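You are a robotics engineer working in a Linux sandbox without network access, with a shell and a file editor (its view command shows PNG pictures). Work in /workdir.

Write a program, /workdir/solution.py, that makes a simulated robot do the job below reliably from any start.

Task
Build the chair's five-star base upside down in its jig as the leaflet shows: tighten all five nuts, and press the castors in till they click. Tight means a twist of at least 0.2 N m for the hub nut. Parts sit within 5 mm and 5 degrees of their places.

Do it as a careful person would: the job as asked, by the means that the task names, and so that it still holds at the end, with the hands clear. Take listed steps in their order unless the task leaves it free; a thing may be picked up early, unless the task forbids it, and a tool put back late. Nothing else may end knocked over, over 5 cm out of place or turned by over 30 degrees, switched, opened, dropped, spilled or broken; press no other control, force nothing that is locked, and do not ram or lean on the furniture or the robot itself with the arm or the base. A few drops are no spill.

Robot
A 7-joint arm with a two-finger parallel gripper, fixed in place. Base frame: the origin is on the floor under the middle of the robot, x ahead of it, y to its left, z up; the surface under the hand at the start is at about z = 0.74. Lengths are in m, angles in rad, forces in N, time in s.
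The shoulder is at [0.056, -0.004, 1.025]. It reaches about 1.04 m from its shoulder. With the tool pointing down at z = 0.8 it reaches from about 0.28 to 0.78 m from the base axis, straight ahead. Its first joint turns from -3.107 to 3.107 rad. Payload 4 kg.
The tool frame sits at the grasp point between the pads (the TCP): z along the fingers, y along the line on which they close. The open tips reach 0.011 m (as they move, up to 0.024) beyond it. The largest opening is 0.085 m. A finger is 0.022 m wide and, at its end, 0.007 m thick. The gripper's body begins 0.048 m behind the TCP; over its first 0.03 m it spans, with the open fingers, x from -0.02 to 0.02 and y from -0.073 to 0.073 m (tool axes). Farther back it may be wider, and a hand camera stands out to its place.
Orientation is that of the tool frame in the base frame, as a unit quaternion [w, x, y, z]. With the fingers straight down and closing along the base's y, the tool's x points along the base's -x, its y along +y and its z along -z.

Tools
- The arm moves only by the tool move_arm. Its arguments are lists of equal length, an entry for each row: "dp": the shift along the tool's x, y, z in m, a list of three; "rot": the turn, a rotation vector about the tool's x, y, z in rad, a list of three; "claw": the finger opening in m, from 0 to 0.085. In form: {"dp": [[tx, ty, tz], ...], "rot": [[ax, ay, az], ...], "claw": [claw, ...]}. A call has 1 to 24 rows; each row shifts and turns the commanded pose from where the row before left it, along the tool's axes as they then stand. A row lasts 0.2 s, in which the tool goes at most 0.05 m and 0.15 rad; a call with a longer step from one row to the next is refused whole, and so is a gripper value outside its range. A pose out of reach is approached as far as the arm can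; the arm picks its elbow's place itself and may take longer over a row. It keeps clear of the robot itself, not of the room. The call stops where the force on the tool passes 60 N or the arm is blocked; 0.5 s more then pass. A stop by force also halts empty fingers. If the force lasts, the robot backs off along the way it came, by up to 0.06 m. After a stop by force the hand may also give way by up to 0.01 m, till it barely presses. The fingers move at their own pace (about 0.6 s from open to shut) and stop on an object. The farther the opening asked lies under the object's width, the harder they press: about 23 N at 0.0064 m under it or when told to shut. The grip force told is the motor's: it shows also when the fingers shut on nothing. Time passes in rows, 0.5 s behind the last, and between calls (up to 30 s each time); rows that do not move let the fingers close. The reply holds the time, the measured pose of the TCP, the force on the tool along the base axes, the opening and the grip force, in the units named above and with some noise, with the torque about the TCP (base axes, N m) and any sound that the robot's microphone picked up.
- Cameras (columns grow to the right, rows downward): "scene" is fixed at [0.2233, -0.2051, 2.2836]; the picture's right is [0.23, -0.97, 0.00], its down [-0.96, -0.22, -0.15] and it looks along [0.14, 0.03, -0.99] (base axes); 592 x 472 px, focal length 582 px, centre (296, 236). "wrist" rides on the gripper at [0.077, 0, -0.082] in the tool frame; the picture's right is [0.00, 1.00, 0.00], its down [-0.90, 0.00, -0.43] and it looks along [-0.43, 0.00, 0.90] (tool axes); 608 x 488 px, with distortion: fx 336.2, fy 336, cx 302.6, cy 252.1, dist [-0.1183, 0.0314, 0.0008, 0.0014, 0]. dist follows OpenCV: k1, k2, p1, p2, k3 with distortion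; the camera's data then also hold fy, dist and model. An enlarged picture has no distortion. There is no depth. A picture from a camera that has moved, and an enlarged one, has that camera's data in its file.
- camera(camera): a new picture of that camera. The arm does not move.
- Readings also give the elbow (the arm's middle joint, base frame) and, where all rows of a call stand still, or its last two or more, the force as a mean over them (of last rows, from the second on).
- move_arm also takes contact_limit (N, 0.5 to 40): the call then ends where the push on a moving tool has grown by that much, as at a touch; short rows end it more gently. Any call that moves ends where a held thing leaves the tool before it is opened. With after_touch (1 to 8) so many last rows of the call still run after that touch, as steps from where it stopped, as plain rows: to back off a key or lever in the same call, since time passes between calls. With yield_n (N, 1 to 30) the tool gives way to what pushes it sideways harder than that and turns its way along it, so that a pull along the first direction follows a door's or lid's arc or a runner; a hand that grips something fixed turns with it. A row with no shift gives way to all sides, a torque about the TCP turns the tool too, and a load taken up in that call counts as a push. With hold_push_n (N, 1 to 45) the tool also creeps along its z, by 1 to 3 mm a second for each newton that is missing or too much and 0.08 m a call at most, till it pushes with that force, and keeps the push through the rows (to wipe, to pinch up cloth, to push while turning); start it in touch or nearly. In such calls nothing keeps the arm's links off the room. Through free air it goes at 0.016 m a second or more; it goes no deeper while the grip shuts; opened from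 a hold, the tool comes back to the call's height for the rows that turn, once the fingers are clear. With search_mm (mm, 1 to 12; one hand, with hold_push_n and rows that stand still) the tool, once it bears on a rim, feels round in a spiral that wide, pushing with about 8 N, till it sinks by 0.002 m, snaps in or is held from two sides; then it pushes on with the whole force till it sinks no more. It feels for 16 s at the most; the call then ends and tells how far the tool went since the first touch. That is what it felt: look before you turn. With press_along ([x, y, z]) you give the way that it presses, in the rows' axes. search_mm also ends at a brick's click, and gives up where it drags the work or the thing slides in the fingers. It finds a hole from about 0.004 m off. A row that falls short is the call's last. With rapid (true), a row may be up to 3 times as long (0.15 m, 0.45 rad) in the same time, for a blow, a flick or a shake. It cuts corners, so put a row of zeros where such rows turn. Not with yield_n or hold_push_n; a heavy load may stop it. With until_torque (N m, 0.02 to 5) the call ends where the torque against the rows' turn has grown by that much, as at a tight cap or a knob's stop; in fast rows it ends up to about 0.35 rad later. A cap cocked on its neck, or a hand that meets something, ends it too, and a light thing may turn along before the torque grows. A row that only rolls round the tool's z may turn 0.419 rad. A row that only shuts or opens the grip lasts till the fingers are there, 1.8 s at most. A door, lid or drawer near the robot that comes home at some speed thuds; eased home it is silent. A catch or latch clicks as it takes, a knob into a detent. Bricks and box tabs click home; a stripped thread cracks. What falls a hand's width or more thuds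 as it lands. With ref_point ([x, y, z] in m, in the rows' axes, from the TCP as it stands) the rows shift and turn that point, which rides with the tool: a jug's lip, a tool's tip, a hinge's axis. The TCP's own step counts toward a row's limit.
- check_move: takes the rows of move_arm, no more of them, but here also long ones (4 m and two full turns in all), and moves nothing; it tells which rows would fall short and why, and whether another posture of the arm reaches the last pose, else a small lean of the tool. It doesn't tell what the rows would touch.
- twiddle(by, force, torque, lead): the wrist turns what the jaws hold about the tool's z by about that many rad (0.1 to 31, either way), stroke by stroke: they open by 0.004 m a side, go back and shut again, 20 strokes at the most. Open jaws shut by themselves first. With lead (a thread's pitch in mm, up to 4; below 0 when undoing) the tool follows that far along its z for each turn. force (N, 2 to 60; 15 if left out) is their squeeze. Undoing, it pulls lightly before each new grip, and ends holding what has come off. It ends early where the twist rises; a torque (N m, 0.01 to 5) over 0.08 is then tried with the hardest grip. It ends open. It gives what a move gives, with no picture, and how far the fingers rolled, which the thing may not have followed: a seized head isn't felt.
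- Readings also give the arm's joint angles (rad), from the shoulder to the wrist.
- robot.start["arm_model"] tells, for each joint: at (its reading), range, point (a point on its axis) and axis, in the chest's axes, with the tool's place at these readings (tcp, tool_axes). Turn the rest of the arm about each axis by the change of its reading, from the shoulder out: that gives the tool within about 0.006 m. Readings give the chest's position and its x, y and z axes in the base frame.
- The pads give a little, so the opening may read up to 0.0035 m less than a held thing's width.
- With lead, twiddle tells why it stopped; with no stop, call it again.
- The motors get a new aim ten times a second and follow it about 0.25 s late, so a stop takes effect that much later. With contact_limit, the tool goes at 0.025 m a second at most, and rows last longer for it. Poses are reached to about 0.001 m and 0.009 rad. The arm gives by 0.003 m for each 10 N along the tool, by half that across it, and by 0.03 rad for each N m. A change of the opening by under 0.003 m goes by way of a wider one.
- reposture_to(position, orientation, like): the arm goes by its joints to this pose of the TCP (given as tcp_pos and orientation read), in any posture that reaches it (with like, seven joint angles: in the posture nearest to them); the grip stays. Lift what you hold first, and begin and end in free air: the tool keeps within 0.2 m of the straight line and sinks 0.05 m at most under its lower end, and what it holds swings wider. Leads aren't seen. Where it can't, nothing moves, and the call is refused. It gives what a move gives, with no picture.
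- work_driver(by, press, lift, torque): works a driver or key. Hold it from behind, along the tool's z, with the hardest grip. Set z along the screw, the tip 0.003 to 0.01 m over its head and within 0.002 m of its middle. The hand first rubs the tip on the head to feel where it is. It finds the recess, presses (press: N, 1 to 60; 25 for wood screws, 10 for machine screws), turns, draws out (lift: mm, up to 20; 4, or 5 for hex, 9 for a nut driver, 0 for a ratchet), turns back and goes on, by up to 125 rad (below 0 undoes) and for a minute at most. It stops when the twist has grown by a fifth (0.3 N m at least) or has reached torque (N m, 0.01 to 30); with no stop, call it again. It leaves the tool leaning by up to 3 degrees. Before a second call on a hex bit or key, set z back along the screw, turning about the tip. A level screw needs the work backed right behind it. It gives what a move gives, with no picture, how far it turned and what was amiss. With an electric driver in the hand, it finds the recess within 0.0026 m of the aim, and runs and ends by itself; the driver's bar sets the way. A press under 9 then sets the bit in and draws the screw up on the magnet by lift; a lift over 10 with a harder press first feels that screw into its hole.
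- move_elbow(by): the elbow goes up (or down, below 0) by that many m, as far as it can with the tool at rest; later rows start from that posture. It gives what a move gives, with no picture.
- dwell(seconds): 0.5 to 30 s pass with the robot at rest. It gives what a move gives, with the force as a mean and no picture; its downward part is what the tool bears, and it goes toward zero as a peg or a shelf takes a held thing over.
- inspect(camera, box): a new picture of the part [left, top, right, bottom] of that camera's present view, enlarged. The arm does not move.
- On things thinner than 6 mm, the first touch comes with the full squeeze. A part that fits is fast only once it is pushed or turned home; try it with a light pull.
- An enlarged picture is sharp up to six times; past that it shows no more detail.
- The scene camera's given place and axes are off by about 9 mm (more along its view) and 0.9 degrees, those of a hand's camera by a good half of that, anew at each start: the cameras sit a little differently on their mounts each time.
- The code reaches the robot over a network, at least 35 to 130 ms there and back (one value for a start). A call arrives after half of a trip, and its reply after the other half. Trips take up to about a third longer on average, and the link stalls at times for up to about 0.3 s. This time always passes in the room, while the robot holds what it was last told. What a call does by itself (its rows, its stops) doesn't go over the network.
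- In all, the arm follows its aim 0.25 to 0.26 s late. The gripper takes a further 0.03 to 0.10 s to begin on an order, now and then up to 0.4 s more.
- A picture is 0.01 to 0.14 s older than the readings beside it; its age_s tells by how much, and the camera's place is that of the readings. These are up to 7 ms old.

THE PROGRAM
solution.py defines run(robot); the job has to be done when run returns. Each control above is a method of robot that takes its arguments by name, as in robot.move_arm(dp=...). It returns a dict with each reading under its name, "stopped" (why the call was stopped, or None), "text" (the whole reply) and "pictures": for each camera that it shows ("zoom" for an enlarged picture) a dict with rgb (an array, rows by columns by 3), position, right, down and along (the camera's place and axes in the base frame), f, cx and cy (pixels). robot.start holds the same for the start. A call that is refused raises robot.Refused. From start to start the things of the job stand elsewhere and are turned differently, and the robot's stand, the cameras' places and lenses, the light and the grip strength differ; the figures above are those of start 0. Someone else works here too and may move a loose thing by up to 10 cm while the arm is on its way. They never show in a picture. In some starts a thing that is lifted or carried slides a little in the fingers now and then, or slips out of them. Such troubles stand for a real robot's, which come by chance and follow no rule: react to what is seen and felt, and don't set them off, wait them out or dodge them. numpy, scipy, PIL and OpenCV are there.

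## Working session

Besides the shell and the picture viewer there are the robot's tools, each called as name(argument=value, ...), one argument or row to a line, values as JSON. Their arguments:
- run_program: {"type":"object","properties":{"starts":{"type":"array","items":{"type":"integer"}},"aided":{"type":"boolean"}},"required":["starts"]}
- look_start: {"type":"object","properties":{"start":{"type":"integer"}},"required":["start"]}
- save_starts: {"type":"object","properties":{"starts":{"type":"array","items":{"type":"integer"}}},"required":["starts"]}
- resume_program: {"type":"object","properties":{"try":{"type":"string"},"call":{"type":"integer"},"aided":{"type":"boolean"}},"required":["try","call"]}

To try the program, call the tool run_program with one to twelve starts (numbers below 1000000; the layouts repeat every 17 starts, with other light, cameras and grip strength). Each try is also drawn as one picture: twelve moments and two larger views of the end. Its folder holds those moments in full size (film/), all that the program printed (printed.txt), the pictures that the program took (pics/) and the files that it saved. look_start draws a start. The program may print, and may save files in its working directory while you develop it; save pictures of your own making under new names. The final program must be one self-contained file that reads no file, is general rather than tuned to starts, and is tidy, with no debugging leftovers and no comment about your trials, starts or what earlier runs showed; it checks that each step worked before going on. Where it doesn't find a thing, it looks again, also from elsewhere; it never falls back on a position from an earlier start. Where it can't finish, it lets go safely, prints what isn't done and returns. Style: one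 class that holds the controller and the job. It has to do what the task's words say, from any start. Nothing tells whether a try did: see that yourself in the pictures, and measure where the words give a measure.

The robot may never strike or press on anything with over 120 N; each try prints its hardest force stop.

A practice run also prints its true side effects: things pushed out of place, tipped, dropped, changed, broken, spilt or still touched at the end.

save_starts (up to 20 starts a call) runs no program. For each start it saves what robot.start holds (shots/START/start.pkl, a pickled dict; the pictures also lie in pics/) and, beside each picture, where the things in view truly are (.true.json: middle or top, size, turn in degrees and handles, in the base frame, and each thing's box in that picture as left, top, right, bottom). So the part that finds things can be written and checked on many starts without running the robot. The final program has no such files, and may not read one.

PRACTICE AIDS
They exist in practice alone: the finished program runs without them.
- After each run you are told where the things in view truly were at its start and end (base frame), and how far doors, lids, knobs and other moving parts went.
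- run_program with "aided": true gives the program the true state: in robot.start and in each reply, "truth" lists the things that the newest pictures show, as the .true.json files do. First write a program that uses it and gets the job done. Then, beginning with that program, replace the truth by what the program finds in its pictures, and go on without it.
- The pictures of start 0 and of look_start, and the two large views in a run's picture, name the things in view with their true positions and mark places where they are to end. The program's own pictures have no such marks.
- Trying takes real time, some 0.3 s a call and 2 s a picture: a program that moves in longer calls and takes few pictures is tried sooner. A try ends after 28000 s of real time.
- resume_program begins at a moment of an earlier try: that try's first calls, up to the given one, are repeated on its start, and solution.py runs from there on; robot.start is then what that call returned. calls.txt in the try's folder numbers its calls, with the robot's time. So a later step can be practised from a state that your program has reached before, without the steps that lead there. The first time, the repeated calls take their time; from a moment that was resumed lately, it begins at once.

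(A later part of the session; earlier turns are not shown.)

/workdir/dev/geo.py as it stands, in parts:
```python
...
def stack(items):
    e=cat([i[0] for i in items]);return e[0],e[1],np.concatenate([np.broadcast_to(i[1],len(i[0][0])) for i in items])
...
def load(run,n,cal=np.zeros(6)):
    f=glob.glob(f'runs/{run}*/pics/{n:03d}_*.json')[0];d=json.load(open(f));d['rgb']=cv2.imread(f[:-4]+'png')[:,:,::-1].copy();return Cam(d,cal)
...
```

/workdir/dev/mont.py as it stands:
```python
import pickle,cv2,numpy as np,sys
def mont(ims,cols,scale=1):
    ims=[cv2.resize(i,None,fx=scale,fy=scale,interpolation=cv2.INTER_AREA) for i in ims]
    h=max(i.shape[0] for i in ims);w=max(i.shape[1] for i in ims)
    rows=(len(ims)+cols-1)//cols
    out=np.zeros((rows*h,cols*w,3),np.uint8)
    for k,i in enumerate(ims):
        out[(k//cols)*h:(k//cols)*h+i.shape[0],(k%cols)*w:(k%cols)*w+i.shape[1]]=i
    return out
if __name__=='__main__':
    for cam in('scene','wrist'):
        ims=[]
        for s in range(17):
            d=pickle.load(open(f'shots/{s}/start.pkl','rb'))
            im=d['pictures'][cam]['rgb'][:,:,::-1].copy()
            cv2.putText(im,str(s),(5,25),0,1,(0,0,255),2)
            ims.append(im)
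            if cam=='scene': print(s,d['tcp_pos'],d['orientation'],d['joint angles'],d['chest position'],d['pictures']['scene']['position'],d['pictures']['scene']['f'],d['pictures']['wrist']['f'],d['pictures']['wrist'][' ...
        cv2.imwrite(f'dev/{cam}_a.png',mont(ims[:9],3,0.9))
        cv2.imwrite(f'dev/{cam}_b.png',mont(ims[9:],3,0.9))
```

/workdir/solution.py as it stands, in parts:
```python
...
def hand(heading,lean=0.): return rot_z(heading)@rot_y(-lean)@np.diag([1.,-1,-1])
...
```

```bash
mkdir -p /workdir/src; cd /workdir; cat > src/a_head.py <<'E'
"""Builds a chair's five-star base upside down in its jig: hub, legs, clamp plate, nuts, castors.

Every part is a model made of convex solids. The wrist camera finds a part by its colour and outline and
measures it, on the table and again in the hand, by fitting the model's edges to the picture. Poses are
4x4 matrices in the base frame. A step that fails raises RuntimeError and is tried again from a new look.
"""
from itertools import product
from types import SimpleNamespace

import cv2
import numpy as np
from numpy.linalg import inv, norm
from scipy import ndimage
from scipy.spatial import ConvexHull
from scipy.spatial.transform import Rotation

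UP = np.array([0.0, 0.0, 1.0])
FIFTH = 2 * np.pi / 5
TABLE = 0.74                   # rough height of the table; the jig gives the exact one
SHOULDER = np.array([0.06, 0.0, 1.025])
WRIST = 0.3095                 # from the wrist joint to the TCP
SPAN = (0.255, 0.725)          # usable distances from the shoulder to the wrist joint
OPEN = 0.085
CELL = 0.003                   # grid of the colour maps

STUD_CIRCLE, STUD_TOP = 0.066, 0.0595      # on the hub, from its underside
LEG_LENGTH, SOCKET_TOP = 0.204, 0.038      # on a leg, from the foot of its root hole
AXLE = (0.019, 0.0, 0.063)                 # on a castor, from the end of its stem
PITCH_MM = 1.25


def pose(at=(0, 0, 0), turn=(0, 0, 0)):
    """Pose from a position and a rotation vector."""
    result = np.eye(4)
    result[:3, :3], result[:3, 3] = Rotation.from_rotvec(turn).as_matrix(), at
    return result


def spin(angle):
    return pose(turn=angle * UP)


def raised(frame, height):
    return pose(height * UP) @ frame


def placed(frame, points):
    return np.asarray(points) @ frame[:3, :3].T + frame[:3, 3]


def rotation(frame):
    return Rotation.from_matrix(frame[:3, :3]).as_rotvec()


def yaw(frame):
    return np.arctan2(frame[1, 0] - frame[0, 1] * np.sign(frame[2, 2]),
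                      frame[0, 0] + frame[1, 1] * np.sign(frame[2, 2]))


def tilt(frame):
    return np.arccos(np.clip(frame[2, 2], -1, 1))


def wrap(angle):
    return (angle + np.pi) % (2 * np.pi) - np.pi


def polar(point):
    """Bearing and distance of a point from the arm's first joint."""
    x, y = point[:2] - SHOULDER[:2]
    return np.arctan2(y, x), np.hypot(x, y)


def around(bearing, distance, height):
    return np.array([SHOULDER[0] + distance * np.cos(bearing), SHOULDER[1] + distance * np.sin(bearing), height])


def hand_pose(at, heading, lean=0.0, side=0.0):
    """Fingers down, camera towards heading; lean swings the fingertips that way, side to the left of it."""
    return pose(at, heading * UP) @ pose(turn=(0, -lean, 0)) @ pose(turn=(np.pi + side, 0, 0))


def in_reach(tool):
    return SPAN[0] < norm(placed(tool, (0, 0, -WRIST)) - SHOULDER) < SPAN[1]


def fingertip(width):
    """How far the fingertips reach beyond the TCP at this opening."""
    return np.sqrt(0.0575 ** 2 - (width / 2 - 0.0057) ** 2) - 0.033


def circle(radius, x=0.0, y=0.0, corners=32):
    angles = np.arange(corners) * 2 * np.pi / corners
    return (x, y) + radius / np.cos(np.pi / corners) * np.c_[np.cos(angles), np.sin(angles)]


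def rounded(centres, radius):
    """Outline of a convex polygon whose corners are arcs about these centres."""
    points = np.vstack([circle(radius, x, y, 20) for x, y in centres])
    return points[ConvexHull(points).vertices]


def oblong(start, end, half, radius):
    return rounded(product((start + radius, end - radius), (radius - half, half - radius)), radius)


def prism(outline, *heights):
    return np.vstack([np.c_[outline, np.full(len(outline), z)] for z in heights])


def fivefold(solids):
    return [placed(spin(k * FIFTH), solid) for k in range(5) for solid in solids]


def shape(solids, marks=(), bores=(), spacing=0.003):
    """Model from the corners of convex solids, and from outlines on top faces (of a bore, only the near side shows).

    An edge sample holds its place, its direction and the normals of the two faces that meet there.
    """
    edges, bodies = [], []

    def sample(start, end, one, other):
        count = max(1, round(norm(end - start) / spacing))
        along = (end - start) / norm(end - start)
        edges.extend([start + (k + 0.5) / count * (end - start), along, one, other] for k in range(count))

    for corners in solids:
        hull = ConvexHull(corners)
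        normals = hull.equations[:, :3]
        for (face, k), other in np.ndenumerate(hull.neighbors):
            if other > face and normals[face] @ normals[other] < 0.9999:
                sample(*corners[np.delete(hull.simplices[face], k)], normals[face], normals[other])
        middle = corners.mean(0)
        bodies.append(SimpleNamespace(corners=corners, planes=np.unique(hull.equations.round(6), axis=0),
                                      middle=middle, radius=norm(corners - middle, axis=1).max()))
    for outline, is_bore in [(m, False) for m in marks] + [(b, True) for b in bores]:
        for start, end in zip(outline, np.roll(outline, -1, 0)):
            sample(start, end, UP, np.cross(UP, end - start) if is_bore else -UP)
    return SimpleNamespace(bodies=bodies, edges=np.array(edges), corners=np.vstack(solids))


def jig_shape():
    stop = placed(spin(FIFTH / 2), prism(oblong(0.079, 0.088, 0.017, 0.002), 0.012, 0.0185))
    arm = prism(oblong(0.0, 0.292, 0.0277, 0.008), 0.0, 0.012)
    pad = prism(oblong(0.225, 0.2866, 0.024, 0.003), 0.012, 0.02)
    return shape([prism(circle(0.101, corners=90), 0.0, 0.012)] + fivefold([arm, pad, stop]),
                 marks=fivefold([prism(circle(0.004, 0.15, corners=16), 0.0122)]), spacing=0.005)


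def stud_solid(x):
    shank, end = circle(0.004, x, corners=16), circle(0.003, x, corners=16)
    return np.vstack([prism(shank, 0.008, STUD_TOP - 0.001), prism(end, STUD_TOP)])


def pentagon_shape(thickness, collar, solids=(), bores=()):
    outline = rounded([0.0785 * spin(k * FIFTH)[:2, 0] for k in range(5)], 0.014)
    return shape([prism(outline, 0.0, thickness), prism(circle(0.0285), 0.0, collar)] + fivefold(solids),
                 bores=[prism(circle(0.025), collar)] + fivefold(bores))


def leg_shape():
    top = prism(oblong(-0.0135, 0.0335, 0.0135, 0.003), 0.032)
    root = np.vstack([prism(oblong(-0.015, 0.035, 0.015, 0.0045), 0.0, 0.0305), top])
    shaft = np.array([(x, side * (half - inset), z)
                      for x, half, height in ((0.035, 0.015, 0.031), (0.192, 0.0115, 0.024))
                      for side, (inset, z) in product((1, -1), ((0, 0), (0, height - 0.004), (0.004, height)))])
    boss = circle(0.0146, LEG_LENGTH)
    return shape([root, shaft, prism(boss, 0.0, SOCKET_TOP)],
                 marks=[top, prism(circle(0.0045, corners=24), 0.032), prism(boss, SOCKET_TOP),
                        prism(circle(0.0062, LEG_LENGTH, corners=24), SOCKET_TOP)])


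def castor_shape():
    upright = pose(AXLE, (np.pi / 2, 0, 0))
    wheels = [np.vstack([prism(circle(0.0248), 0.0105 * side, 0.0228 * side),
                         prism(circle(0.0238), 0.0098 * side, 0.024 * side)]) for side in (1, -1)]
    caps = [prism(circle(0.012), 0.024 * side, 0.0255 * side) for side in (1, -1)]
    stem = np.vstack([prism(circle(0.0053), 0.003, 0.022), prism(circle(0.004), 0.0)])
    return shape([placed(upright, solid) for solid in wheels + caps] + [stem, prism(circle(0.0098), 0.022, 0.05)],
                 spacing=0.002)


def hand_shape(width):
    inner, tip = width / 2, fingertip(width)
    links = [(0.011, [(inner, tip), (inner + 0.007, tip), (inner + 0.013, tip - 0.0375), (inner, tip - 0.0375)]),
             (0.0135, [(inner + 0.013, tip - 0.033), (inner + 0.031, tip - 0.048), (0.07, -0.085), (0.02, -0.08)]),
             (0.0195, [(inner + 0.003, tip - 0.04), (inner + 0.014, tip - 0.044), (0.02, -0.08), (0.01, -0.07)])]
    fingers = [np.array([(x, side * y, z) for x in (half, -half) for y, z in outline])
               for (half, outline), side in product(links, (1, -1))]
    return shape(fingers + [prism(circle(0.04, corners=12), -0.078, -0.16)], spacing=0.005)


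E
cat > src/b_see.py <<'E'
    # Seeing

    def picture(self, box=None):
        """A new view from the wrist camera, or of an enlarged part of it."""
        if box is None:
            data = self.robot.camera(camera="wrist")["pictures"]["wrist"]
        else:
            data = self.robot.inspect(camera="wrist", box=box)["pictures"]["zoom"]
        mount = pose(data["position"])
        mount[:3, :3] = Rotation.from_matrix(np.array([data["right"], data["down"], data["along"]]).T).as_matrix()
        return SimpleNamespace(image=cv2.GaussianBlur(data["rgb"].astype(np.float32), (0, 0), 0.8), mount=mount,
                               focal=np.array([data["f"], data.get("fy", data["f"])]),
                               centre=np.array([data["cx"], data["cy"]]) - 0.5, dist=data.get("dist", [0] * 5),
                               tool=self.tool, hand=hand_shape(self.width))

    def eye(self, view):
        return view.mount @ self.correction

    @staticmethod
    def pixels(view, points):
        """Pixels of points given in the camera's axes; those far outside its field stay far outside."""
        flat = points[..., :2] / np.maximum(points[..., 2:], 0.005)
        x, y = flat[..., 0], flat[..., 1]
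        k1, k2, p1, p2, _ = view.dist
        square = np.minimum(x * x + y * y, 2.0)
        scale = 1 + k1 * square + k2 * square ** 2 + 2 * (p1 * y + p2 * x) * (square < 2.0)
        return (flat * scale[..., None] + square[..., None] * (p2, p1)) * view.focal + view.centre

    @staticmethod
    def hidden(points, eye, model, frame, margin):
        """Which points the model, grown by the margin, hides from the eye."""
        points, eye = placed(inv(frame), points), placed(inv(frame), eye)
        rays = (points - eye) / norm(points - eye, axis=1)[:, None]
        result = np.zeros(len(points), bool)
        for body in model.bodies:
            near = norm(np.cross(rays, body.middle - eye), axis=1) < body.radius + 0.005
            normals, offsets = body.planes[:, :3], body.planes[:, 3] - margin
            start = points[near] @ normals.T + offsets
            slope = normals @ eye + offsets - start
            crossing = -start / np.where(slope == 0, 1e-12, slope)
            enter = np.where(slope < 0, crossing, 0).max(1, initial=0)
            leave = np.where(slope >= 0, crossing, 1).min(1, initial=1)
            result[near] |= enter < leave
        return result

    def outline(self, model, frame, view, cover):
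        """The model's edge samples that show in a view; cover lists other things that may hide them."""
        eye = self.eye(view)
        sight = placed(inv(frame), eye[:3, 3]) - model.edges[:, 0]
        facing = (model.edges[:, 2:] * sight[:, None]).sum(2) > 0
        edges = model.edges[facing[:, 0] != facing[:, 1]]
        points = placed(frame, edges[:, 0])
        spots = self.pixels(view, placed(inv(eye), points))
        shown = ((spots > 4) & (spots < np.array(view.image.shape[1::-1]) - 5)).all(1)
        screens = [(model, frame, -0.0002), (view.hand, view.tool, 0.001)] + [(m, f, 0.0005) for m, f in cover]
        for screen in screens:
            shown[shown] = ~self.hidden(points[shown], eye[:3, 3], *screen)
        return edges[shown]

    def edge_profiles(self, model, views, cover, change, values, spread):
        """Across each edge sample: how its place moves with the values, and the picture's contrast per half pixel."""
        slopes, lines = [], []
        for view in views:
            def in_camera(these):
                frame, correction = change(these)
                return inv(view.mount @ correction) @ frame

            edges = self.outline(model, change(values)[0], view, cover)
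            frame = in_camera(values)
            spots = self.pixels(view, placed(frame, edges[:, 0]))
            along = self.pixels(view, placed(frame, edges[:, 0] + 1e-4 * edges[:, 1])) - spots
            across = np.c_[-along[:, 1], along[:, 0]] / norm(along, axis=1)[:, None]
            moved = [self.pixels(view, placed(in_camera(values + step), edges[:, 0]))
                     for step in 1e-5 * np.eye(len(values))]
            slopes.append(((np.array(moved) - spots) * across).sum(2).T / 1e-5)
            lines.append((view.image, spots, across))
        slopes = np.vstack(slopes)
        reach = int(2 * min(90, 6 + 1.5 * norm(slopes * spread, axis=1).max(initial=0)))
        steps = np.arange(-reach, reach + 1)[None, :, None] / 2
        profiles = [cv2.remap(image, (spots[:, None] + steps * across[:, None]).astype(np.float32), None,
                              cv2.INTER_CUBIC, borderMode=cv2.BORDER_REPLICATE)
                    for image, spots, across in lines if len(spots)]
        if len(slopes) < 12:
            return None, None
        return slopes, 2 * norm(ndimage.gaussian_filter1d(np.vstack(profiles), 1.2, axis=1, order=1), axis=2)

    def search(self, slopes, strength, spread):
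        """The change within the spread that puts most edge samples on edges, by a narrowing random search."""
        every = max(1, len(slopes) // 400)
        slopes, strength = slopes[::every], strength[::every]
        rows, reach = np.arange(len(slopes)), strength.shape[1] // 2
        typical = 2 * np.median(norm(slopes * spread, axis=1))
        best = np.zeros((1, len(spread)))
        for scale in (1.0, 0.35, 0.12, 0.04):
            tries = best[self.chance.integers(len(best), size=2000)]
            tries = np.vstack([best, np.clip(tries + scale * self.chance.uniform(-1, 1, tries.shape), -1, 1)])
            slack = max(1.5, typical * scale / 6)
            reward = ndimage.gaussian_filter1d(ndimage.maximum_filter1d(strength, int(slack) * 2 + 1), slack / 2)
            columns = np.clip(reach + 2 * (tries * spread) @ slopes.T + 0.5, 0, 2 * reach).astype(int)
            best = tries[np.argsort(0.02 * (tries ** 2).mean(1) - reward[rows, columns].mean(1))[:25]]
        return best[0] * spread

    def align(self, model, views, change, spread, cover=()):
        """Fits values, each off by up to its spread; change(values) gives the model's pose and the camera's correction.

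        Returns the values and the share of the model's edges that the pictures bear out.
        """
        spread = np.asarray(spread, float)
        values, support = np.zeros(len(spread)), 0.0
        for scale in (1.0, 0.2, 0.0, 0.0, 0.0):
            slopes, contrast = self.edge_profiles(model, views, cover, change, values, spread * scale)
            if slopes is None:
                return values, 0.0
            before, after = np.roll(contrast, 1, 1), np.roll(contrast, -1, 1)
            strength = np.where((contrast >= before) & (contrast >= after), contrast ** 2 / (contrast ** 2 + 25), 0)
            if scale:
                values = values + self.search(slopes, strength, spread * scale)
                continue
            steps = (np.arange(contrast.shape[1]) - contrast.shape[1] // 2) / 2
            peak = np.arange(len(slopes)), np.argmax(strength * np.exp(-steps ** 2 / 6), axis=1)
            bend = np.minimum(before[peak] + after[peak] - 2 * contrast[peak], -1e-6)
            offsets = steps[peak[1]] + np.clip((before[peak] - after[peak]) / (4 * bend), -0.5, 0.5)
            step = np.zeros(len(values))
            for _ in range(6):
                misses = offsets - slopes @ step
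                weighted = slopes.T * (strength[peak] / (1 + (misses / 0.6) ** 2))
                step = np.linalg.solve(weighted @ slopes + np.diag(6 / spread ** 2),
                                       weighted @ offsets - 6 * values / spread ** 2)
            values = values + step
            support = np.mean(strength[peak] * (abs(misses) < 1.2))
        return values, support

    def measure(self, model, guess, views, spread, about=None, cover=()):
        """Pose of a model near a guess, and its support. The spread is along and round the axes of the frame about."""
        about = pose(guess[:3, 3]) if about is None else about
        spread = np.array(spread, float)
        free = spread > 0

        def change(values):
            full = np.zeros(6)
            full[free] = values
            return about @ pose(full[:3], full[3:]) @ inv(about) @ guess, self.correction

        values, support = self.align(model, views, change, spread[free], cover)
        return change(values)[0], support

E
cat > dev/off.py <<'E'
"""offline harness: loads pieces of the program with a fake robot"""
import sys,glob,json,pickle,os,time
sys.path.insert(0,'dev')
from mont import mont
import numpy as np,cv2
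np.set_printoptions(precision=4,suppress=True,linewidth=200)
if os.path.exists('src/c_class.py'):
    exec(open('dev/build.py').read().split('#MAIN')[0]);exec(compile(source(),'solution','exec'))
else:
    exec(open('src/a_head.py').read()+'class ChairBase:\n'+open('src/b_see.py').read())
MOUNT=np.eye(4)
_s=pickle.load(open('shots/0/start.pkl','rb'))
def campose(d):
    m=pose(d['position']);m[:3,:3]=Rotation.from_matrix(np.array([d['right'],d['down'],d['along']]).T).as_matrix();return m
def toolpose(r):
    w,x,y,z=r['orientation'];return pose(r['tcp_pos'],Rotation.from_quat([x,y,z,w]).as_rotvec())
MOUNT=inv(toolpose(_s))@campose(_s['pictures']['wrist'])
class Fake:
    def camera(s,camera): return {'pictures':{'wrist':s.d}}
def blank(cal=None):
    b=ChairBase.__new__(ChairBase);b.robot=Fake();b.chance=np.random.default_rng(0);b.correction=np.eye(4)
    if cal is not None: b.correction=pose(cal[3:6],cal[:3])
    return b
def view_of(b,d,width=.085,mount=None):
    b.robot.d=d;b.tool=campose(d)@inv(MOUNT if mount is None else mount);b.width=width;v=b.picture();v.rgb=d['rgb'];return v
def pic(run,n):
    f=glob.glob(f'runs/{run}*/pics/{n:03d}_*.json')[0];d=json.load(open(f));d['rgb']=cv2.imread(f[:-4]+'png')[:,:,::-1].copy();return d
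def draw(b,v,items,cover=(),zoom=1):
    im=cv2.resize(np.ascontiguousarray(v.rgb[:,:,::-1]),None,fx=zoom,fy=zoom,interpolation=cv2.INTER_CUBIC)
    for k,(m,T) in enumerate(items):
        e=b.outline(m,T,v,cover)
        for u in b.pixels(v,placed(inv(b.eye(v))@T,e[:,0])): cv2.circle(im,tuple((((u+.5)*zoom-.5)*16).round().astype(int)),12,[(0,0,255),(255,0,255),(0,255,255),(255,0,0)][k%4],-1,cv2.LINE_AA,4)
    return im
def show(T): return np.r_[T[:3,3],rotation(T@spin(-yaw(T)))[:2],yaw(T)]
E
cat > dev/t1.py <<'E'
exec(open('dev/off.py').read())
S=pickle.load(open('runs/004_start0/shots.pkl','rb'));cal=np.load('dev/cal0.npy');b=blank(cal)
V=lambda t:[view_of(b,d) for d in S if d['tag']==t]
t=time.time()
M=dict(jig=jig_shape(),hub=pentagon_shape(.008,.0395,[stud_solid(.066)]),plate=pentagon_shape(.005,.022,bores=[prism(circle(.0045,.066,corners=16),.005)]),leg=leg_shape(),castor=castor_shape(),nut=shape([prism(circle(.0125),0,.013)],marks=[prism(circle(.0055),.014)]))
print(time.time()-t,{k:len(m.edges) for k,m in M.items()})
G=dict(jig=pose([.57553,-.1496,.74],np.pi*UP),hub=pose([.7235,-.4815,.74],.05*UP),plate=pose([.4812,-.6078,.74],np.radians(178)*UP),leg=pose([.39263,.13661,.74],1.51668*UP),castor=pose([.3116,-.3645,.7485],-.093*UP)@pose(turn=(0,.05,0)),nut=pose([.40158,.02615,.74]))
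ims=[];rng=np.random.default_rng(1)
for k in M:
    for i,v in enumerate(V(k)):
        t=time.time();g=pose(np.r_[rng.uniform(-.005,.005,2),0])@G[k]@spin(rng.uniform(-.04,.04))
        T,s=b.measure(M[k],g,[v],[.008,.008,0,0,0,.06*(k!='nut')]);print(k,i,show(T),round(s,2),round(time.time()-t,2))
        if i in(0,4) or k in('plate','nut') and i==1: ims.append(draw(b,v,[(M[k],T)]))
    T,s=b.measure(M[k],G[k],V(k),[.003,.003,.003,.03,.03,.03*(k!='nut')]);print(' all',show(T),s)
cv2.imwrite('dev/v.png',mont(ims,4,.8))
E
python3 dev/t1.py
```

```text
0.1972675323486328 {'jig': 3420, 'hub': 2713, 'plate': 896, 'leg': 1454, 'castor': 2208, 'nut': 224}
jig 0 [ 0.5753 -0.1497  0.74    0.      0.      3.1416] 0.57 0.28
jig 1 [ 0.5755 -0.1495  0.74    0.      0.     -3.1411] 0.63 0.16
jig 2 [ 0.5754 -0.1498  0.74    0.      0.     -3.1406] 0.63 0.26
jig 3 [ 0.5753 -0.1497  0.74    0.      0.     -3.1416] 0.62 0.3
jig 4 [ 0.5752 -0.1497  0.74    0.      0.     -3.1414] 0.56 0.21
jig 5 [ 0.5756 -0.1501  0.74    0.      0.     -3.141 ] 0.66 0.23
jig 6 [ 0.5757 -0.1496  0.74    0.      0.     -3.1412] 0.66 0.22
 all [ 0.5755 -0.1497  0.7404  0.001  -0.0004 -3.141 ] 0.61126304
hub 0 [ 0.7238 -0.4765  0.74    0.      0.      0.0493] 0.76 0.15
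hub 1 [ 0.7243 -0.4768  0.74    0.      0.      0.0502] 0.76 0.16
hub 2 [ 0.7238 -0.477   0.74    0.      0.      0.0496] 0.73 0.14
hub 3 [ 0.7239 -0.4762  0.74    0.      0.      0.0512] 0.7 0.19
hub 4 [ 0.7244 -0.4766  0.74    0.      0.      0.0502] 0.75 0.16
 all [ 0.7238 -0.4765  0.7401  0.0011  0.0037  0.0497] 0.6618658
plate 0 [ 0.4815 -0.6077  0.74    0.      0.      3.1044] 0.66 0.09
plate 1 [ 0.482  -0.6082  0.74    0.      0.      3.1057] 0.82 0.11
plate 2 [ 0.4817 -0.6091  0.74    0.      0.      3.107 ] 0.73 0.09
plate 3 [ 0.4827 -0.608   0.74    0.      0.      3.1057] 0.63 0.16
 all [ 0.4816 -0.608   0.741   0.0017  0.0057  3.1058] 0.7726573
leg 0 [0.3928 0.1369 0.74   0.     0.     1.5168] 0.61 0.13
leg 1 [0.3918 0.136  0.74   0.     0.     1.5161] 0.54 0.13
leg 2 [0.3924 0.1367 0.74   0.     0.     1.516 ] 0.58 0.1
leg 3 [0.3928 0.136  0.74   0.     0.     1.5189] 0.58 0.09
leg 4 [0.3911 0.1368 0.74   0.     0.     1.5119] 0.51 0.12
 all [ 0.3923  0.1366  0.7407 -0.0002  0.0094  1.5165] 0.5561681
castor 0 [ 0.3115 -0.3647  0.7485  0.0037  0.0499 -0.0916] 0.64 0.09
castor 1 [ 0.3113 -0.3644  0.7485  0.0056  0.0497 -0.0883] 0.7 0.07
castor 2 [ 0.3117 -0.3651  0.7485  0.0043  0.0498 -0.0866] 0.7 0.09
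castor 3 [ 0.3114 -0.3648  0.7485  0.0048  0.0498 -0.0882] 0.52 0.09
castor 4 [ 0.3115 -0.3643  0.7485  0.006   0.0496 -0.0871] 0.46 0.09
castor 5 [ 0.3119 -0.3649  0.7485  0.0049  0.0498 -0.0863] 0.6 0.1
 all [ 0.3122 -0.3647  0.7486  0.0044  0.038  -0.0898] 0.51828045
nut 0 [ 0.4002  0.0263  0.74    0.      0.     -0.0231] 0.32 0.03
nut 1 [0.4018 0.0274 0.74   0.     0.     0.026 ] 0.37 0.03
 all [ 0.4012  0.0265  0.7411 -0.0071 -0.0079  0.    ] 0.30976328
```

View /workdir/dev/v.png

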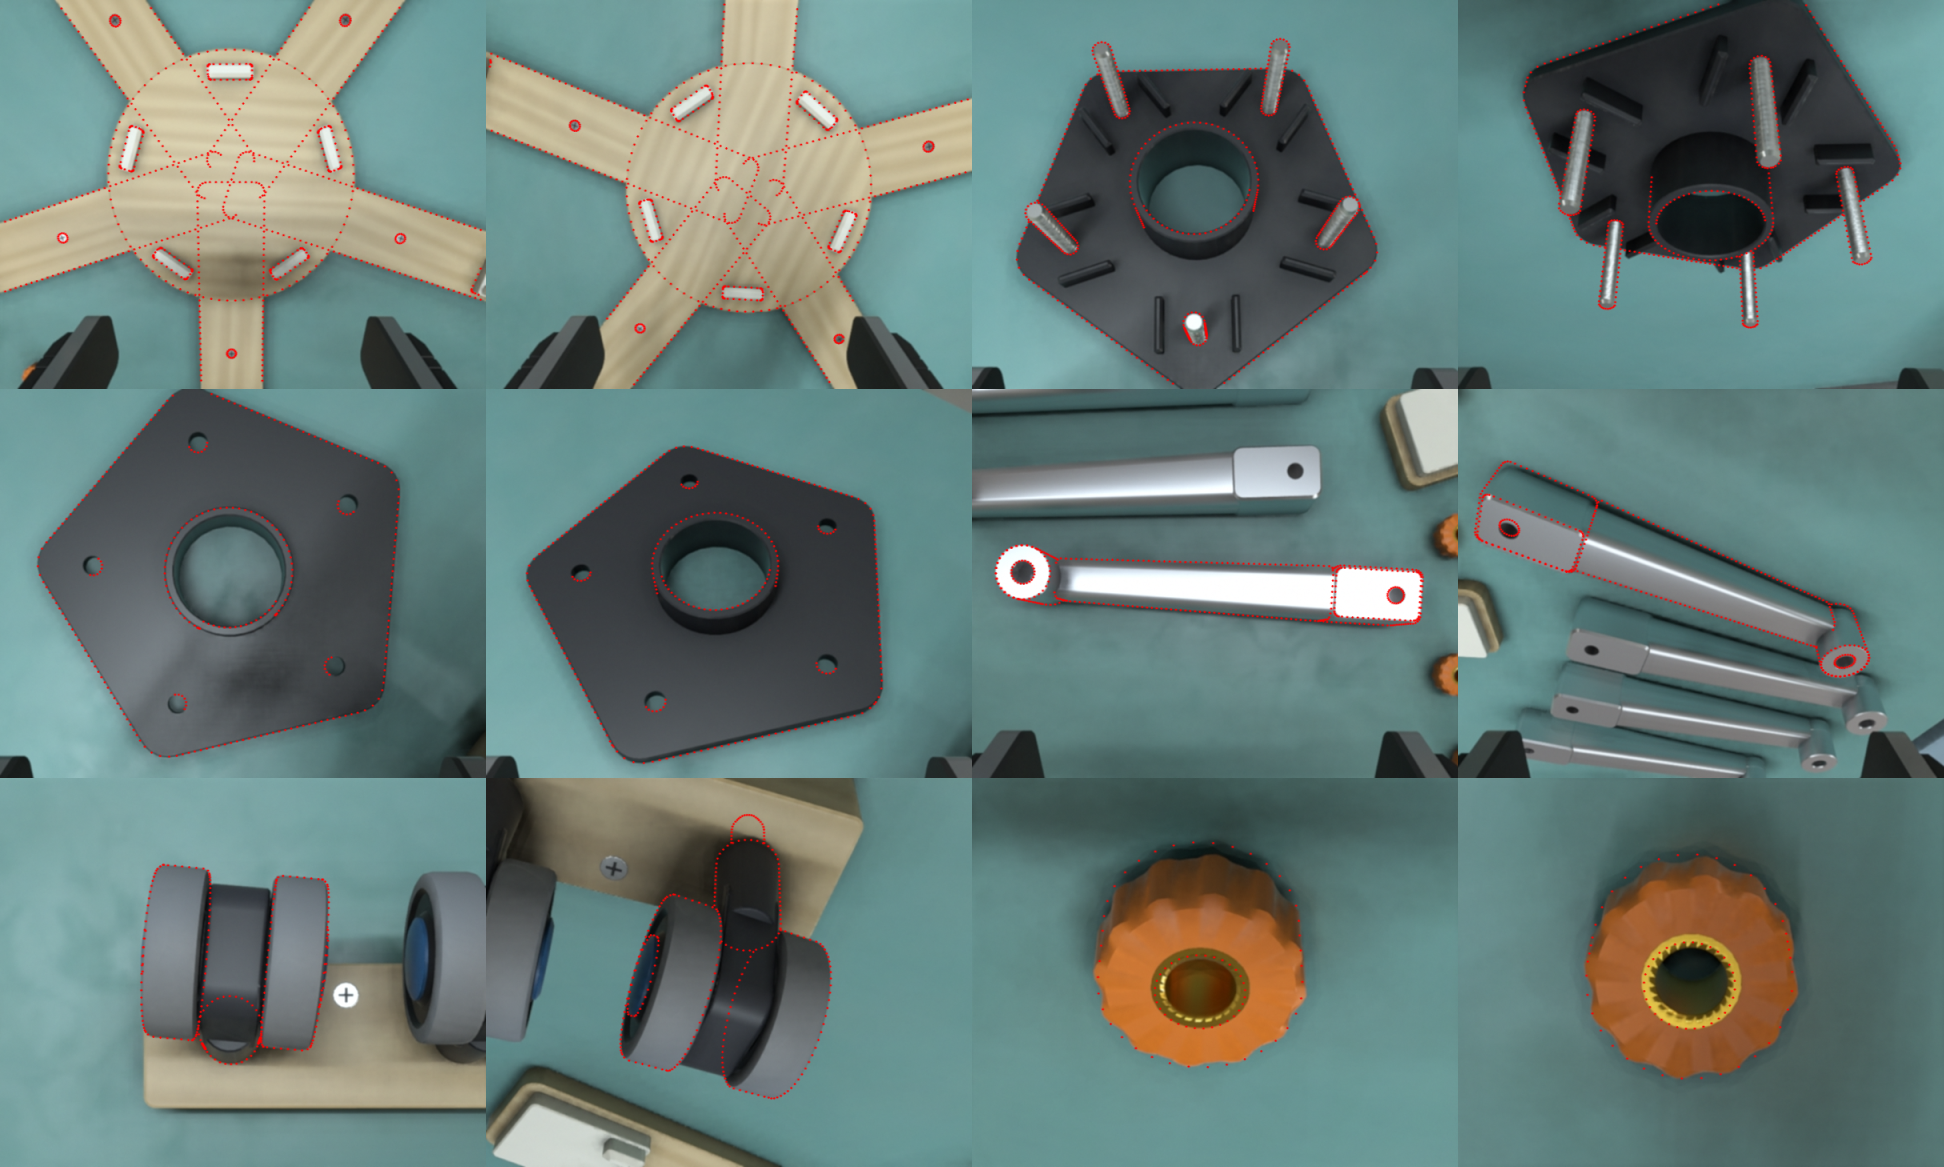

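```bash
cd /workdir; python3 - <<'E'
s=open('src/a_head.py').read()
a=s.index('def shape(');b=s.index('def jig_shape')
s=s[:a]+'''def outside(body, points):
    """How far points lie outside a convex body."""
    return (points @ body.planes[:, :3].T + body.planes[:, 3]).max(1)


def edge_samples(start, end, one, other, spacing):
    """Samples of an edge: place, direction and the normals of the two faces that meet there."""
    count = max(1, round(norm(end - start) / spacing))
    return [(start + (k + 0.5) / count * (end - start), (end - start) / norm(end - start), one, other)
            for k in range(count)]


def convex_body(corners, spacing):
    hull = ConvexHull(corners)
    normals, edges = hull.equations[:, :3], []
    for (face, k), other in np.ndenumerate(hull.neighbors):
        if other > face and normals[face] @ normals[other] < 0.9999:
            edges += edge_samples(*corners[np.delete(hull.simplices[face], k)], normals[face], normals[other], spacing)
    middle = corners.mean(0)
    return SimpleNamespace(corners=corners, planes=np.unique(hull.equations.round(6), axis=0), edges=np.array(edges),
                           middle=middle, radius=norm(corners - middle, axis=1).max())


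def shape(solids, marks=(), bores=(), spacing=0.003):
    """Model from the corners of convex solids and from outlines on top faces; of a bore only the near side shows."""
    bodies, edges = [convex_body(corners, spacing) for corners in solids], []
    for body in bodies:
        gaps = [outside(other, body.edges[:, 0]) for other in bodies if other is not body]
        edges += list(body.edges[np.min(gaps, axis=0) > 1e-4] if gaps else body.edges)
    for outline, is_bore in [(mark, False) for mark in marks] + [(bore, True) for bore in bores]:
        for start, end in zip(outline, np.roll(outline, -1, 0)):
            edges += edge_samples(start, end, UP, np.cross(UP, end - start) if is_bore else -UP, spacing)
    return SimpleNamespace(bodies=bodies, edges=np.array(edges), corners=np.vstack(solids))


'''+s[b:]
s=s.replace('''    return shape([placed(upright, solid) for solid in wheels + caps] + [stem, prism(circle(0.0098), 0.022, 0.05)],
                 spacing=0.002)
''','''    housing = prism(oblong(-0.02, 0.02, 0.019, 0.008), -0.0099, 0.0099)
    barrel = prism(circle(0.0098), 0.022, 0.056)
    return shape([placed(upright, solid) for solid in wheels + caps + [housing]] + [stem, barrel], spacing=0.002)


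def nut_shape():
    body = np.vstack([prism(circle(0.0125, corners=12), 0.0015, 0.0125), prism(circle(0.011, corners=12), 0.0, 0.014)])
    return shape([body], marks=[prism(circle(0.0056, corners=24), 0.014)], spacing=0.0015)
''')
s+='''def part_kinds():
    """For each kind of part: how it looks, rests, is gripped and is put in place.

    level: height of its outline. fold: its symmetry. pinch: the point between the pads. floor: height that the
    fingertips go down to. headings: where the camera may be, from the part's x. entry: height over its seat at which
    the close fit begins. pins: the points that have to line up there. feel: the push that tells a miss.
    """
    studs = [placed(spin(k * FIFTH), (STUD_CIRCLE, 0, 0)) for k in range(5)]
    all_round = np.radians(np.arange(0, 360, 9))
    hub = SimpleNamespace(
        name="hub", model=pentagon_shape(0.008, 0.0395, solids=[stud_solid(STUD_CIRCLE)]), colour="grey",
        level=0.006, fold=5, rest=np.eye(4), pinch=(0, 0, 0.032), floor=0.018, width=0.0565, opening=0.072,
        headings=all_round, entry=0.008, pins=studs, feel=3.0)
    plate = SimpleNamespace(
        name="clamp plate", model=pentagon_shape(0.005, 0.022, bores=[prism(circle(0.0045, STUD_CIRCLE, corners=16), 0.005)]),
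        colour="grey", level=0.005, fold=5, rest=np.eye(4), pinch=(0, 0, 0.016), floor=0.008, width=0.0565,
        opening=0.072, headings=all_round, entry=0.019, pins=studs, feel=2.0)
    leg = SimpleNamespace(
        name="leg", model=leg_shape(), colour="grey", level=0.03, fold=1, rest=np.eye(4), pinch=(0.078, 0, 0.016),
        floor=0.004, width=0.0283, opening=0.042, headings=[np.pi], entry=STUD_TOP - 0.008, pins=[(0, 0, 0)], feel=0.75)
    nut = SimpleNamespace(
        name="nut", model=nut_shape(), colour="orange", level=0.011, fold=12, rest=np.eye(4), pinch=(0, 0, 0.008),
        floor=0.0025, width=0.0255, opening=0.038, headings=all_round, entry=0.0065, pins=[(0, 0, 0)], feel=1.5)
    castor = SimpleNamespace(
        name="castor", model=castor_shape(), colour="grey", level=0.075, fold=1, rest=pose((0, 0, 0.0085), (0, 0.05, 0)),
        pinch=AXLE, floor=0.04, width=0.052, opening=0.064, headings=[np.pi], entry=0.021, pins=[(0, 0, 0)], feel=2.0)
    return hub, leg, plate, nut, castor


'''
open('src/a_head.py','w').write(s)
E
cat > src/c_class.py <<'E'
class ChairBase:
    """The controller and the job."""

    def __init__(self, robot):
        self.robot = robot
        self.chance = np.random.default_rng(0)
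        self.claw, self.heard = OPEN, ""
        self.read(robot.start)
        self.camera_in_tool = inv(self.tool) @ self.mount_of(robot.start["pictures"]["wrist"])
        self.correction = np.eye(4)     # the camera's true pose in its given one
        self.table, self.table_tint = TABLE, None
        self.hub, self.leg, self.plate, self.nut, self.castor = self.kinds = part_kinds()
        self.jig = SimpleNamespace(name="jig", model=jig_shape(), colour="wood", level=0.012, fold=5, rest=np.eye(4))
        self.loose = []                 # things seen lying about: kind, frame, support
        self.built = []                 # the jig and what is mounted in it
        self.held = None                # the thing in the hand: kind, grip, origin

E
cat > src/d_move.py <<'E'
    # Moving

    def read(self, reply):
        w, x, y, z = reply["orientation"]
        self.tool = pose(reply["tcp_pos"], Rotation.from_quat([x, y, z, w]).as_rotvec())
        self.width, self.roll = reply["width"], reply["joint angles"][6]
        self.force = np.array(reply.get("mean force", reply["force"]))
        self.heard += str(reply.get("heard") or "")
        return reply

    def follow(self, path, still=0, **options):
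        """Runs through these tool poses, one a row, and rests for some rows. Returns why it stopped, if it did."""
        rows = [inv(before) @ after for before, after in zip([self.tool] + path, path)] + [np.eye(4)] * still
        stopped = None
        while rows and not stopped:
            batch, rows = rows[:24], rows[24:]
            stopped = self.read(self.robot.move_arm(dp=[row[:3, 3].tolist() for row in batch],
                                                    rot=[rotation(row).tolist() for row in batch],
                                                    claw=[self.claw] * len(batch), **options))["stopped"]
            if self.held and self.width < 0.5 * self.held.kind.width:
                name, self.held = self.held.kind.name, None
                raise RuntimeError(f"the {name} slipped out of the fingers")
        return stopped

    def straight(self, target, step=0.03, **options):
        shift, turn = target[:3, 3] - self.tool[:3, 3], rotation(inv(self.tool) @ target)
        count = int(max(norm(shift) / step, norm(turn) / 0.1)) + 1
        return self.follow([pose(shift * k / count) @ self.tool @ pose(turn=turn * k / count)
                            for k in range(1, count + 1)], **options)

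    def set_claw(self, opening):
        if opening != self.claw:
            self.claw = opening
            self.follow([], still=1)

    def weigh(self, rows=8):
        """Mean upward force on the tool at rest."""
        self.follow([], still=rows)
        return self.force[2]

    @staticmethod
    def within_reach(tool):
        """The nearest pose in reach at the same height and attitude."""
        wrist = placed(tool, (0, 0, -WRIST))
        bearing, distance = polar(wrist)
        limits = np.sqrt(np.maximum(np.square(SPAN) - (wrist[2] - SHOULDER[2]) ** 2, 0))
        return pose(around(bearing, np.clip(distance, *limits), wrist[2]) - wrist) @ tool

    def clear_height(self, target):
        """TCP height at which the hand and what it holds pass over everything on the way to the target."""
        way = np.linspace(self.tool[:2, 3], target[:2, 3], 12)
        top = self.table + 0.06
        for thing in self.loose + self.built:
            corners = placed(thing.frame, thing.kind.model.corners[::4])
            if norm(corners[:, None, :2] - way, axis=2).min() < 0.17:
                top = max(top, corners[:, 2].max())
        low = hand_shape(self.width).corners
        if self.held:
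            low = np.vstack([low, placed(self.held.grip, self.held.kind.model.corners)])
        return top + 0.018 - min((low @ end[2, :3]).min() for end in (self.tool, target))

    def travel(self, target):
        """Rises, swings round the first joint and sinks to the target, turning the hand the way its last joint allows."""
        def coordinates(tool, roll):
            bearing, distance = polar(tool[:3, 3])
            level = hand_pose((0, 0, 0), yaw(tool))
            return np.r_[bearing, distance, tool[2, 3], roll + wrap(yaw(tool) - bearing - roll),
                         rotation(inv(level) @ tool)]

        start, end = coordinates(self.tool, self.roll), coordinates(target, 0.0)
        if abs(end[3]) > 2.9 and abs(end[3] - start[3]) > np.pi and abs(start[3]) > 2:
            end[3] -= 2 * np.pi * np.sign(end[3])
        corners, height = np.array([start, start, end, end]), self.clear_height(target)
        corners[1:3, 2] = np.maximum(corners[1:3, 2], height)
        step, path = 0.03 if self.held else 0.042, [self.tool]
        for before, after in zip(corners, corners[1:]):
            for point in np.linspace(before, after, int(norm((after - before) * [200, 200, 200, 50, 50, 50, 50])) + 2):
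                tool = self.within_reach(hand_pose(around(*point[:3]), point[0] + point[3]) @ pose(turn=point[4:]))
                row = inv(path[-1]) @ tool
                if norm(row[:3, 3]) > step - 0.003 or norm(rotation(row)) > 0.115:
                    path.append(tool)
            path.append(tool)
        stopped = self.follow(path[1:])
        error = inv(self.tool) @ tool
        if stopped and (norm(error[:3, 3]) > 0.015 or norm(rotation(error)) > 0.05):
            if norm(self.force) > 15 or self.tool[2, 3] < height - 0.01:
                raise RuntimeError(f"the arm was stopped on its way: {stopped}")
            self.repose(self.within_reach(raised(tool, max(0.0, height + 0.06 - tool[2, 3]))))
            self.straight(tool)

    def repose(self, target):
        """Goes to the target by the joints, where the present posture can't follow."""
        self.straight(self.within_reach(raised(self.tool, 0.06)))
        x, y, z, w = Rotation.from_matrix(target[:3, :3]).as_quat()
        try:
            self.read(self.robot.reposture_to(position=target[:3, 3].tolist(), orientation=[w, x, y, z]))
        except self.robot.Refused as reason:
            raise RuntimeError(f"the arm can't get there: {reason}")

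E
cat > src/e_find.py <<'E'
    # Finding

    def viewpoint(self, point, distance, heading, lean):
        """Tool pose from which the point shows at that distance, in the middle of the picture above the fingers."""
        attitude = hand_pose((0, 0, 0), heading, lean)
        return pose(point - placed(attitude @ self.camera_in_tool, distance * np.array([0, -0.24, 0.97]))) @ attitude

    def look_at(self, point, distance, heading=None, lean=0.2):
        """A view of the point from above, leaning more where it is far away."""
        heading = polar(point)[0] if heading is None else heading
        poses = [self.viewpoint(point, distance, heading, lean + more) for more in (0, 0.1, 0.2, 0.3, 0.4)]
        self.travel(next((tool for tool in poses if in_reach(tool)), poses[0]))
        return self.picture()

    def survey(self, round_number):
        """Views of the whole work place, from other places in each round."""
        self.set_claw(OPEN)
        bearings = np.linspace(-1.0, 1.0, 5) + (0.0, 0.25, -0.15)[round_number % 3]
        if polar(self.tool[:3, 3])[0] > 0:
            bearings = bearings[::-1]
        turn = (-1.57, 1.57, -1.2)[round_number % 3]
        return [self.look_at(around(bearing, 0.54, self.table), 0.49, bearing + turn) for bearing in bearings]

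    @staticmethod
    def tints(view):
        """Red and blue against green, which shadows and exposure leave alone."""
        logs = np.log(cv2.GaussianBlur(view.image, (0, 0), 1.0) + 8)
        return logs[..., ::2] - logs[..., 1:2]

    def silhouette(self, view, model, frame):
        mask = np.zeros(view.image.shape[:2], np.uint8)
        for body in model.bodies:
            points = placed(inv(self.eye(view)) @ frame, body.edges[:, 0])
            points = points[points[:, 2] > 0.01]
            if len(points):
                cv2.fillConvexPoly(mask, cv2.convexHull(self.pixels(view, points).round().astype(np.int32)), 1)
        return cv2.dilate(mask, np.ones((5, 5), np.uint8)) > 0

    def chart(self, views, colour, level):
        """Map of the work place at a height over the table: cell centres, where the colour shows, and what is seen."""
        grid = np.stack(np.meshgrid(np.arange(0.1, 1.05, CELL), np.arange(-0.95, 0.95, CELL), [self.table + level],
                                    indexing="ij"), -1)[:, :, 0]
        found, seen = np.zeros((2,) + grid.shape[:2], np.float32)
        for view in views:
            red, blue = np.moveaxis(self.tints(view) - self.table_tint, 2, 0)
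            shows = {"table": (abs(red) < 0.14) & (abs(blue) < 0.11),
                     "grey": (red > 0.14) & (red < 0.5) & (blue > -0.12),
                     "wood": (red > 0.2) & (red < 0.65) & (blue < -0.12),
                     "orange": (red > 0.65) & (blue < -0.25)}[colour]
            for thing in self.built:
                if colour == thing.kind.colour:
                    shows &= ~self.silhouette(view, thing.kind.model, thing.frame)
            free = ~self.silhouette(view, view.hand, view.tool)
            spots = self.pixels(view, placed(inv(self.eye(view)), grid)).astype(np.float32)
            found += cv2.remap((shows & free).astype(np.float32), spots, None, cv2.INTER_LINEAR)
            seen += cv2.remap(free.astype(np.float32), spots, None, cv2.INTER_LINEAR)
        area = tuple(slice(cells.min(), cells.max() + 1) for cells in np.nonzero(seen > 0.5))
        return grid[area], (found / np.maximum(seen, 0.5))[area], (seen > 0.5)[area]

    @staticmethod
    def footprint(model, frame, margin):
        """The model seen from above, as a square of cells about the frame's parent origin."""
        half = int((norm(placed(frame, model.corners)[:, :2], axis=1).max() + margin) / CELL) + 2
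        mask = np.zeros((2 * half + 1,) * 2, np.uint8)
        for body in model.bodies:
            cells = (placed(frame, body.corners)[:, 1::-1] / CELL + half) * 16
            cv2.fillConvexPoly(mask, cv2.convexHull(cells.round().astype(np.int32)), 1, shift=4)
        return mask

    def outlines_found(self, kind, grid, colour):
        """Poses at which the kind's outline is filled with its colour and has little of it round about."""
        centred = pose(-kind.model.corners.mean(0) * (1, 1, 0)) @ kind.rest
        size = norm(placed(centred, kind.model.corners)[:, :2], axis=1).max()
        angles = np.linspace(0, 2 * np.pi / kind.fold, int(2 * np.pi / kind.fold * size / 0.008) + 1, endpoint=False)
        masks = [self.footprint(kind.model, spin(angle) @ centred, 0.012) for angle in angles]
        best, which = np.zeros(colour.shape, np.float32), np.zeros(colour.shape, int)
        for k, mask in enumerate(masks):
            rim = cv2.dilate(mask, np.ones((7, 7), np.uint8)) - mask
            score = cv2.filter2D(colour, -1, mask / mask.sum() - rim / rim.sum(), borderType=cv2.BORDER_CONSTANT)
            which[score > best] = k
            best = np.maximum(best, score)
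        peaks = np.argwhere((best > 0.38) & (best == ndimage.maximum_filter(best, 9)))
        peaks = sorted(map(tuple, peaks), key=lambda cell: -best[cell])[:10]
        return [pose((*grid[cell][:2], self.table), angles[which[cell]] * UP) @ centred for cell in peaks]

    def spot(self, kind, views):
        """Finds the things of a kind in these views, in place of those that were known to lie there."""
        grid, colour, seen = self.chart(views, kind.colour, kind.level)
        middle, found = kind.model.corners.mean(0), []
        for guess in self.outlines_found(kind, grid, colour):
            centre = pose(placed(guess, middle))
            turns = {self.leg.name: 2, self.castor.name: 4}.get(kind.name, 1)
            fits = [self.measure(kind.model, centre @ spin(2 * np.pi * k / turns) @ inv(centre) @ guess, views,
                                 (0.008, 0.008, 0, 0, 0, kind.twist), centre) for k in range(turns)]
            frame, support = max(fits, key=lambda fit: fit[1])
            if support > kind.support and 0.1 < polar(frame[:3, 3])[1] < 1.0:
                found.append(SimpleNamespace(kind=kind, frame=frame, support=support))

        def in_sight(thing):
            cells = ((placed(thing.frame, kind.model.corners)[:, :2] - grid[0, 0, :2]) / CELL).astype(int)
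            return ((cells >= 0) & (cells < seen.shape)).all() and seen[tuple(cells.T)].all()

        earlier = [thing for thing in self.loose if thing.kind is kind and not in_sight(thing)]
        self.loose = [thing for thing in self.loose if thing.kind is not kind]
        for thing in sorted(found, key=lambda one: -one.support) + earlier:
            where = placed(thing.frame, middle)
            if all(norm(placed(other.frame, middle) - where) > 0.8 * kind.width
                   for other in self.loose if other.kind is kind):
                self.loose.append(thing)
        return [thing for thing in self.loose if any(thing is new for new in found)]

    def find_jig(self):
        """Finds the jig and, from views of it all round, how the camera really sits on the hand."""
        for round_number in range(3):
            views = self.survey(round_number)
            tints = np.vstack([self.tints(view)[20:280:4, 150:450:4].reshape(-1, 2) for view in views])
            counts, *bins = np.histogram2d(*tints.T, bins=50, range=[(-1, 1)] * 2)
            common = np.unravel_index(ndimage.gaussian_filter(counts, 1).argmax(), counts.shape)
            common = np.array([bins[0][common[0]], bins[1][common[1]]]) + 0.02
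            self.table_tint = np.median(tints[norm(tints - common, axis=1) < 0.1], axis=0)
            guesses = self.outlines_found(self.jig, *self.chart(views, "wood", self.jig.level)[:2])
            if guesses and self.calibrate(guesses[0], views):
                return views
        raise RuntimeError("the jig was not found")

    def calibrate(self, frame, views):
        centre = placed(frame, (0, 0, 0.012))
        bearing = polar(centre)[0]
        stations = [(0.34, 0.0, 0.4), (0.2, -2.4, 0.0), (0.17, -1.2, 0.3), (0.3, 0.6, -0.25), (0.17, 1.6, 0.0), (0.26, 2.6, 0.1)]
        close = [self.look_at(centre, distance, bearing + turn, lean) for distance, turn, lean in stations]
        spread = np.array([0.012, 0.012, 0.004, 0.03] + [0.008] * 3 + [0.015] * 3)
        for these, scale in ((views, 1.0), (views + close[:1], 0.7), (close, 0.7), (close, 0.4), (close, 0.3)):
            def change(values):
                return frame @ pose(values[:3], values[3] * UP), self.correction @ pose(values[4:7], values[7:])

            values, support = self.align(self.jig.model, these, change, spread * scale)
            frame, self.correction = change(values)
        if support < 0.45:
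            self.correction = np.eye(4)
            return False
        self.table = frame[2, 3]
        self.built = [SimpleNamespace(kind=self.jig, frame=frame)]
        return True

E
cat > dev/build.py <<'E'
import glob
def source(extra=''):
    parts=['a_head','c_class','d_move','b_see','e_find','f_hand','g_job']
    import os
    return ''.join(open(f'src/{p}.py').read() for p in parts if os.path.exists(f'src/{p}.py')).rstrip()+'\n'+extra
#MAIN
import sys
open('solution.py','w').write(source(''.join('\n\n'+open(f).read() for f in sys.argv[1:])))
E
python3 - <<'E'
s=open('src/b_see.py').read()
s=s.replace('''        mount = pose(data["position"])
        mount[:3, :3] = Rotation.from_matrix(np.array([data["right"], data["down"], data["along"]]).T).as_matrix()
        return SimpleNamespace(image=cv2.GaussianBlur(data["rgb"].astype(np.float32), (0, 0), 0.8), mount=mount,
                               focal''','''        return SimpleNamespace(image=cv2.GaussianBlur(data["rgb"].astype(np.float32), (0, 0), 0.8),
                               mount=self.mount_of(data), focal''')
s=s.replace('''    def picture(''','''    @staticmethod
    def mount_of(data):
        axes = np.array([data["right"], data["down"], data["along"]]).T
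        return pose(data["position"], Rotation.from_matrix(axes).as_rotvec())

    def picture(''')
open('src/b_see.py','w').write(s)
s=open('src/a_head.py').read()
s=s.replace('entry=0.008, pins','twist=0.08, support=0.3, entry=0.008, pins').replace('entry=0.019, pins','twist=0.08, support=0.3, entry=0.019, pins').replace('entry=STUD_TOP - 0.008','twist=0.06, support=0.3, entry=STUD_TOP - 0.008').replace('entry=0.0065','twist=0.26, support=0.2, entry=0.0065').replace('entry=0.021','twist=0.25, support=0.3, entry=0.021')
open('src/a_head.py','w').write(s)
E
cat > dev/r1.py <<'E'
def run(robot):
    import time,pickle
    np.set_printoptions(precision=4,suppress=True,linewidth=200)
    b=ChairBase(robot);log=[];pic=b.picture
    def picture(box=None):
        v=pic(box);log.append((b.tool,b.width));return v
    b.picture=picture
    t=time.time();views=b.find_jig();f=b.built[0].frame
    print('jig',f[:3,3],yaw(f),'cal',b.correction[:3,3],rotation(b.correction),'tint',b.table_tint,round(time.time()-t))
    for k in b.kinds:
        b.spot(k,views)
    for k in b.kinds:
        th=[t for t in b.loose if t.kind is k]
        print(k.name,[(*t.frame[:2,3].round(3).tolist(),round(float(yaw(t.frame)),2),round(float(t.support),2)) for t in th])
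        if th: b.look_at(np.mean([placed(t.frame,k.model.corners.mean(0)) for t in th[:1]],0),.3)
    pickle.dump(dict(log=log,cal=b.correction,jig=f,tint=b.table_tint,cam=b.camera_in_tool),open('state.pkl','wb'))
E
python3 dev/build.py dev/r1.py; python3 -c "import solution"
```

```text
(no output)
```

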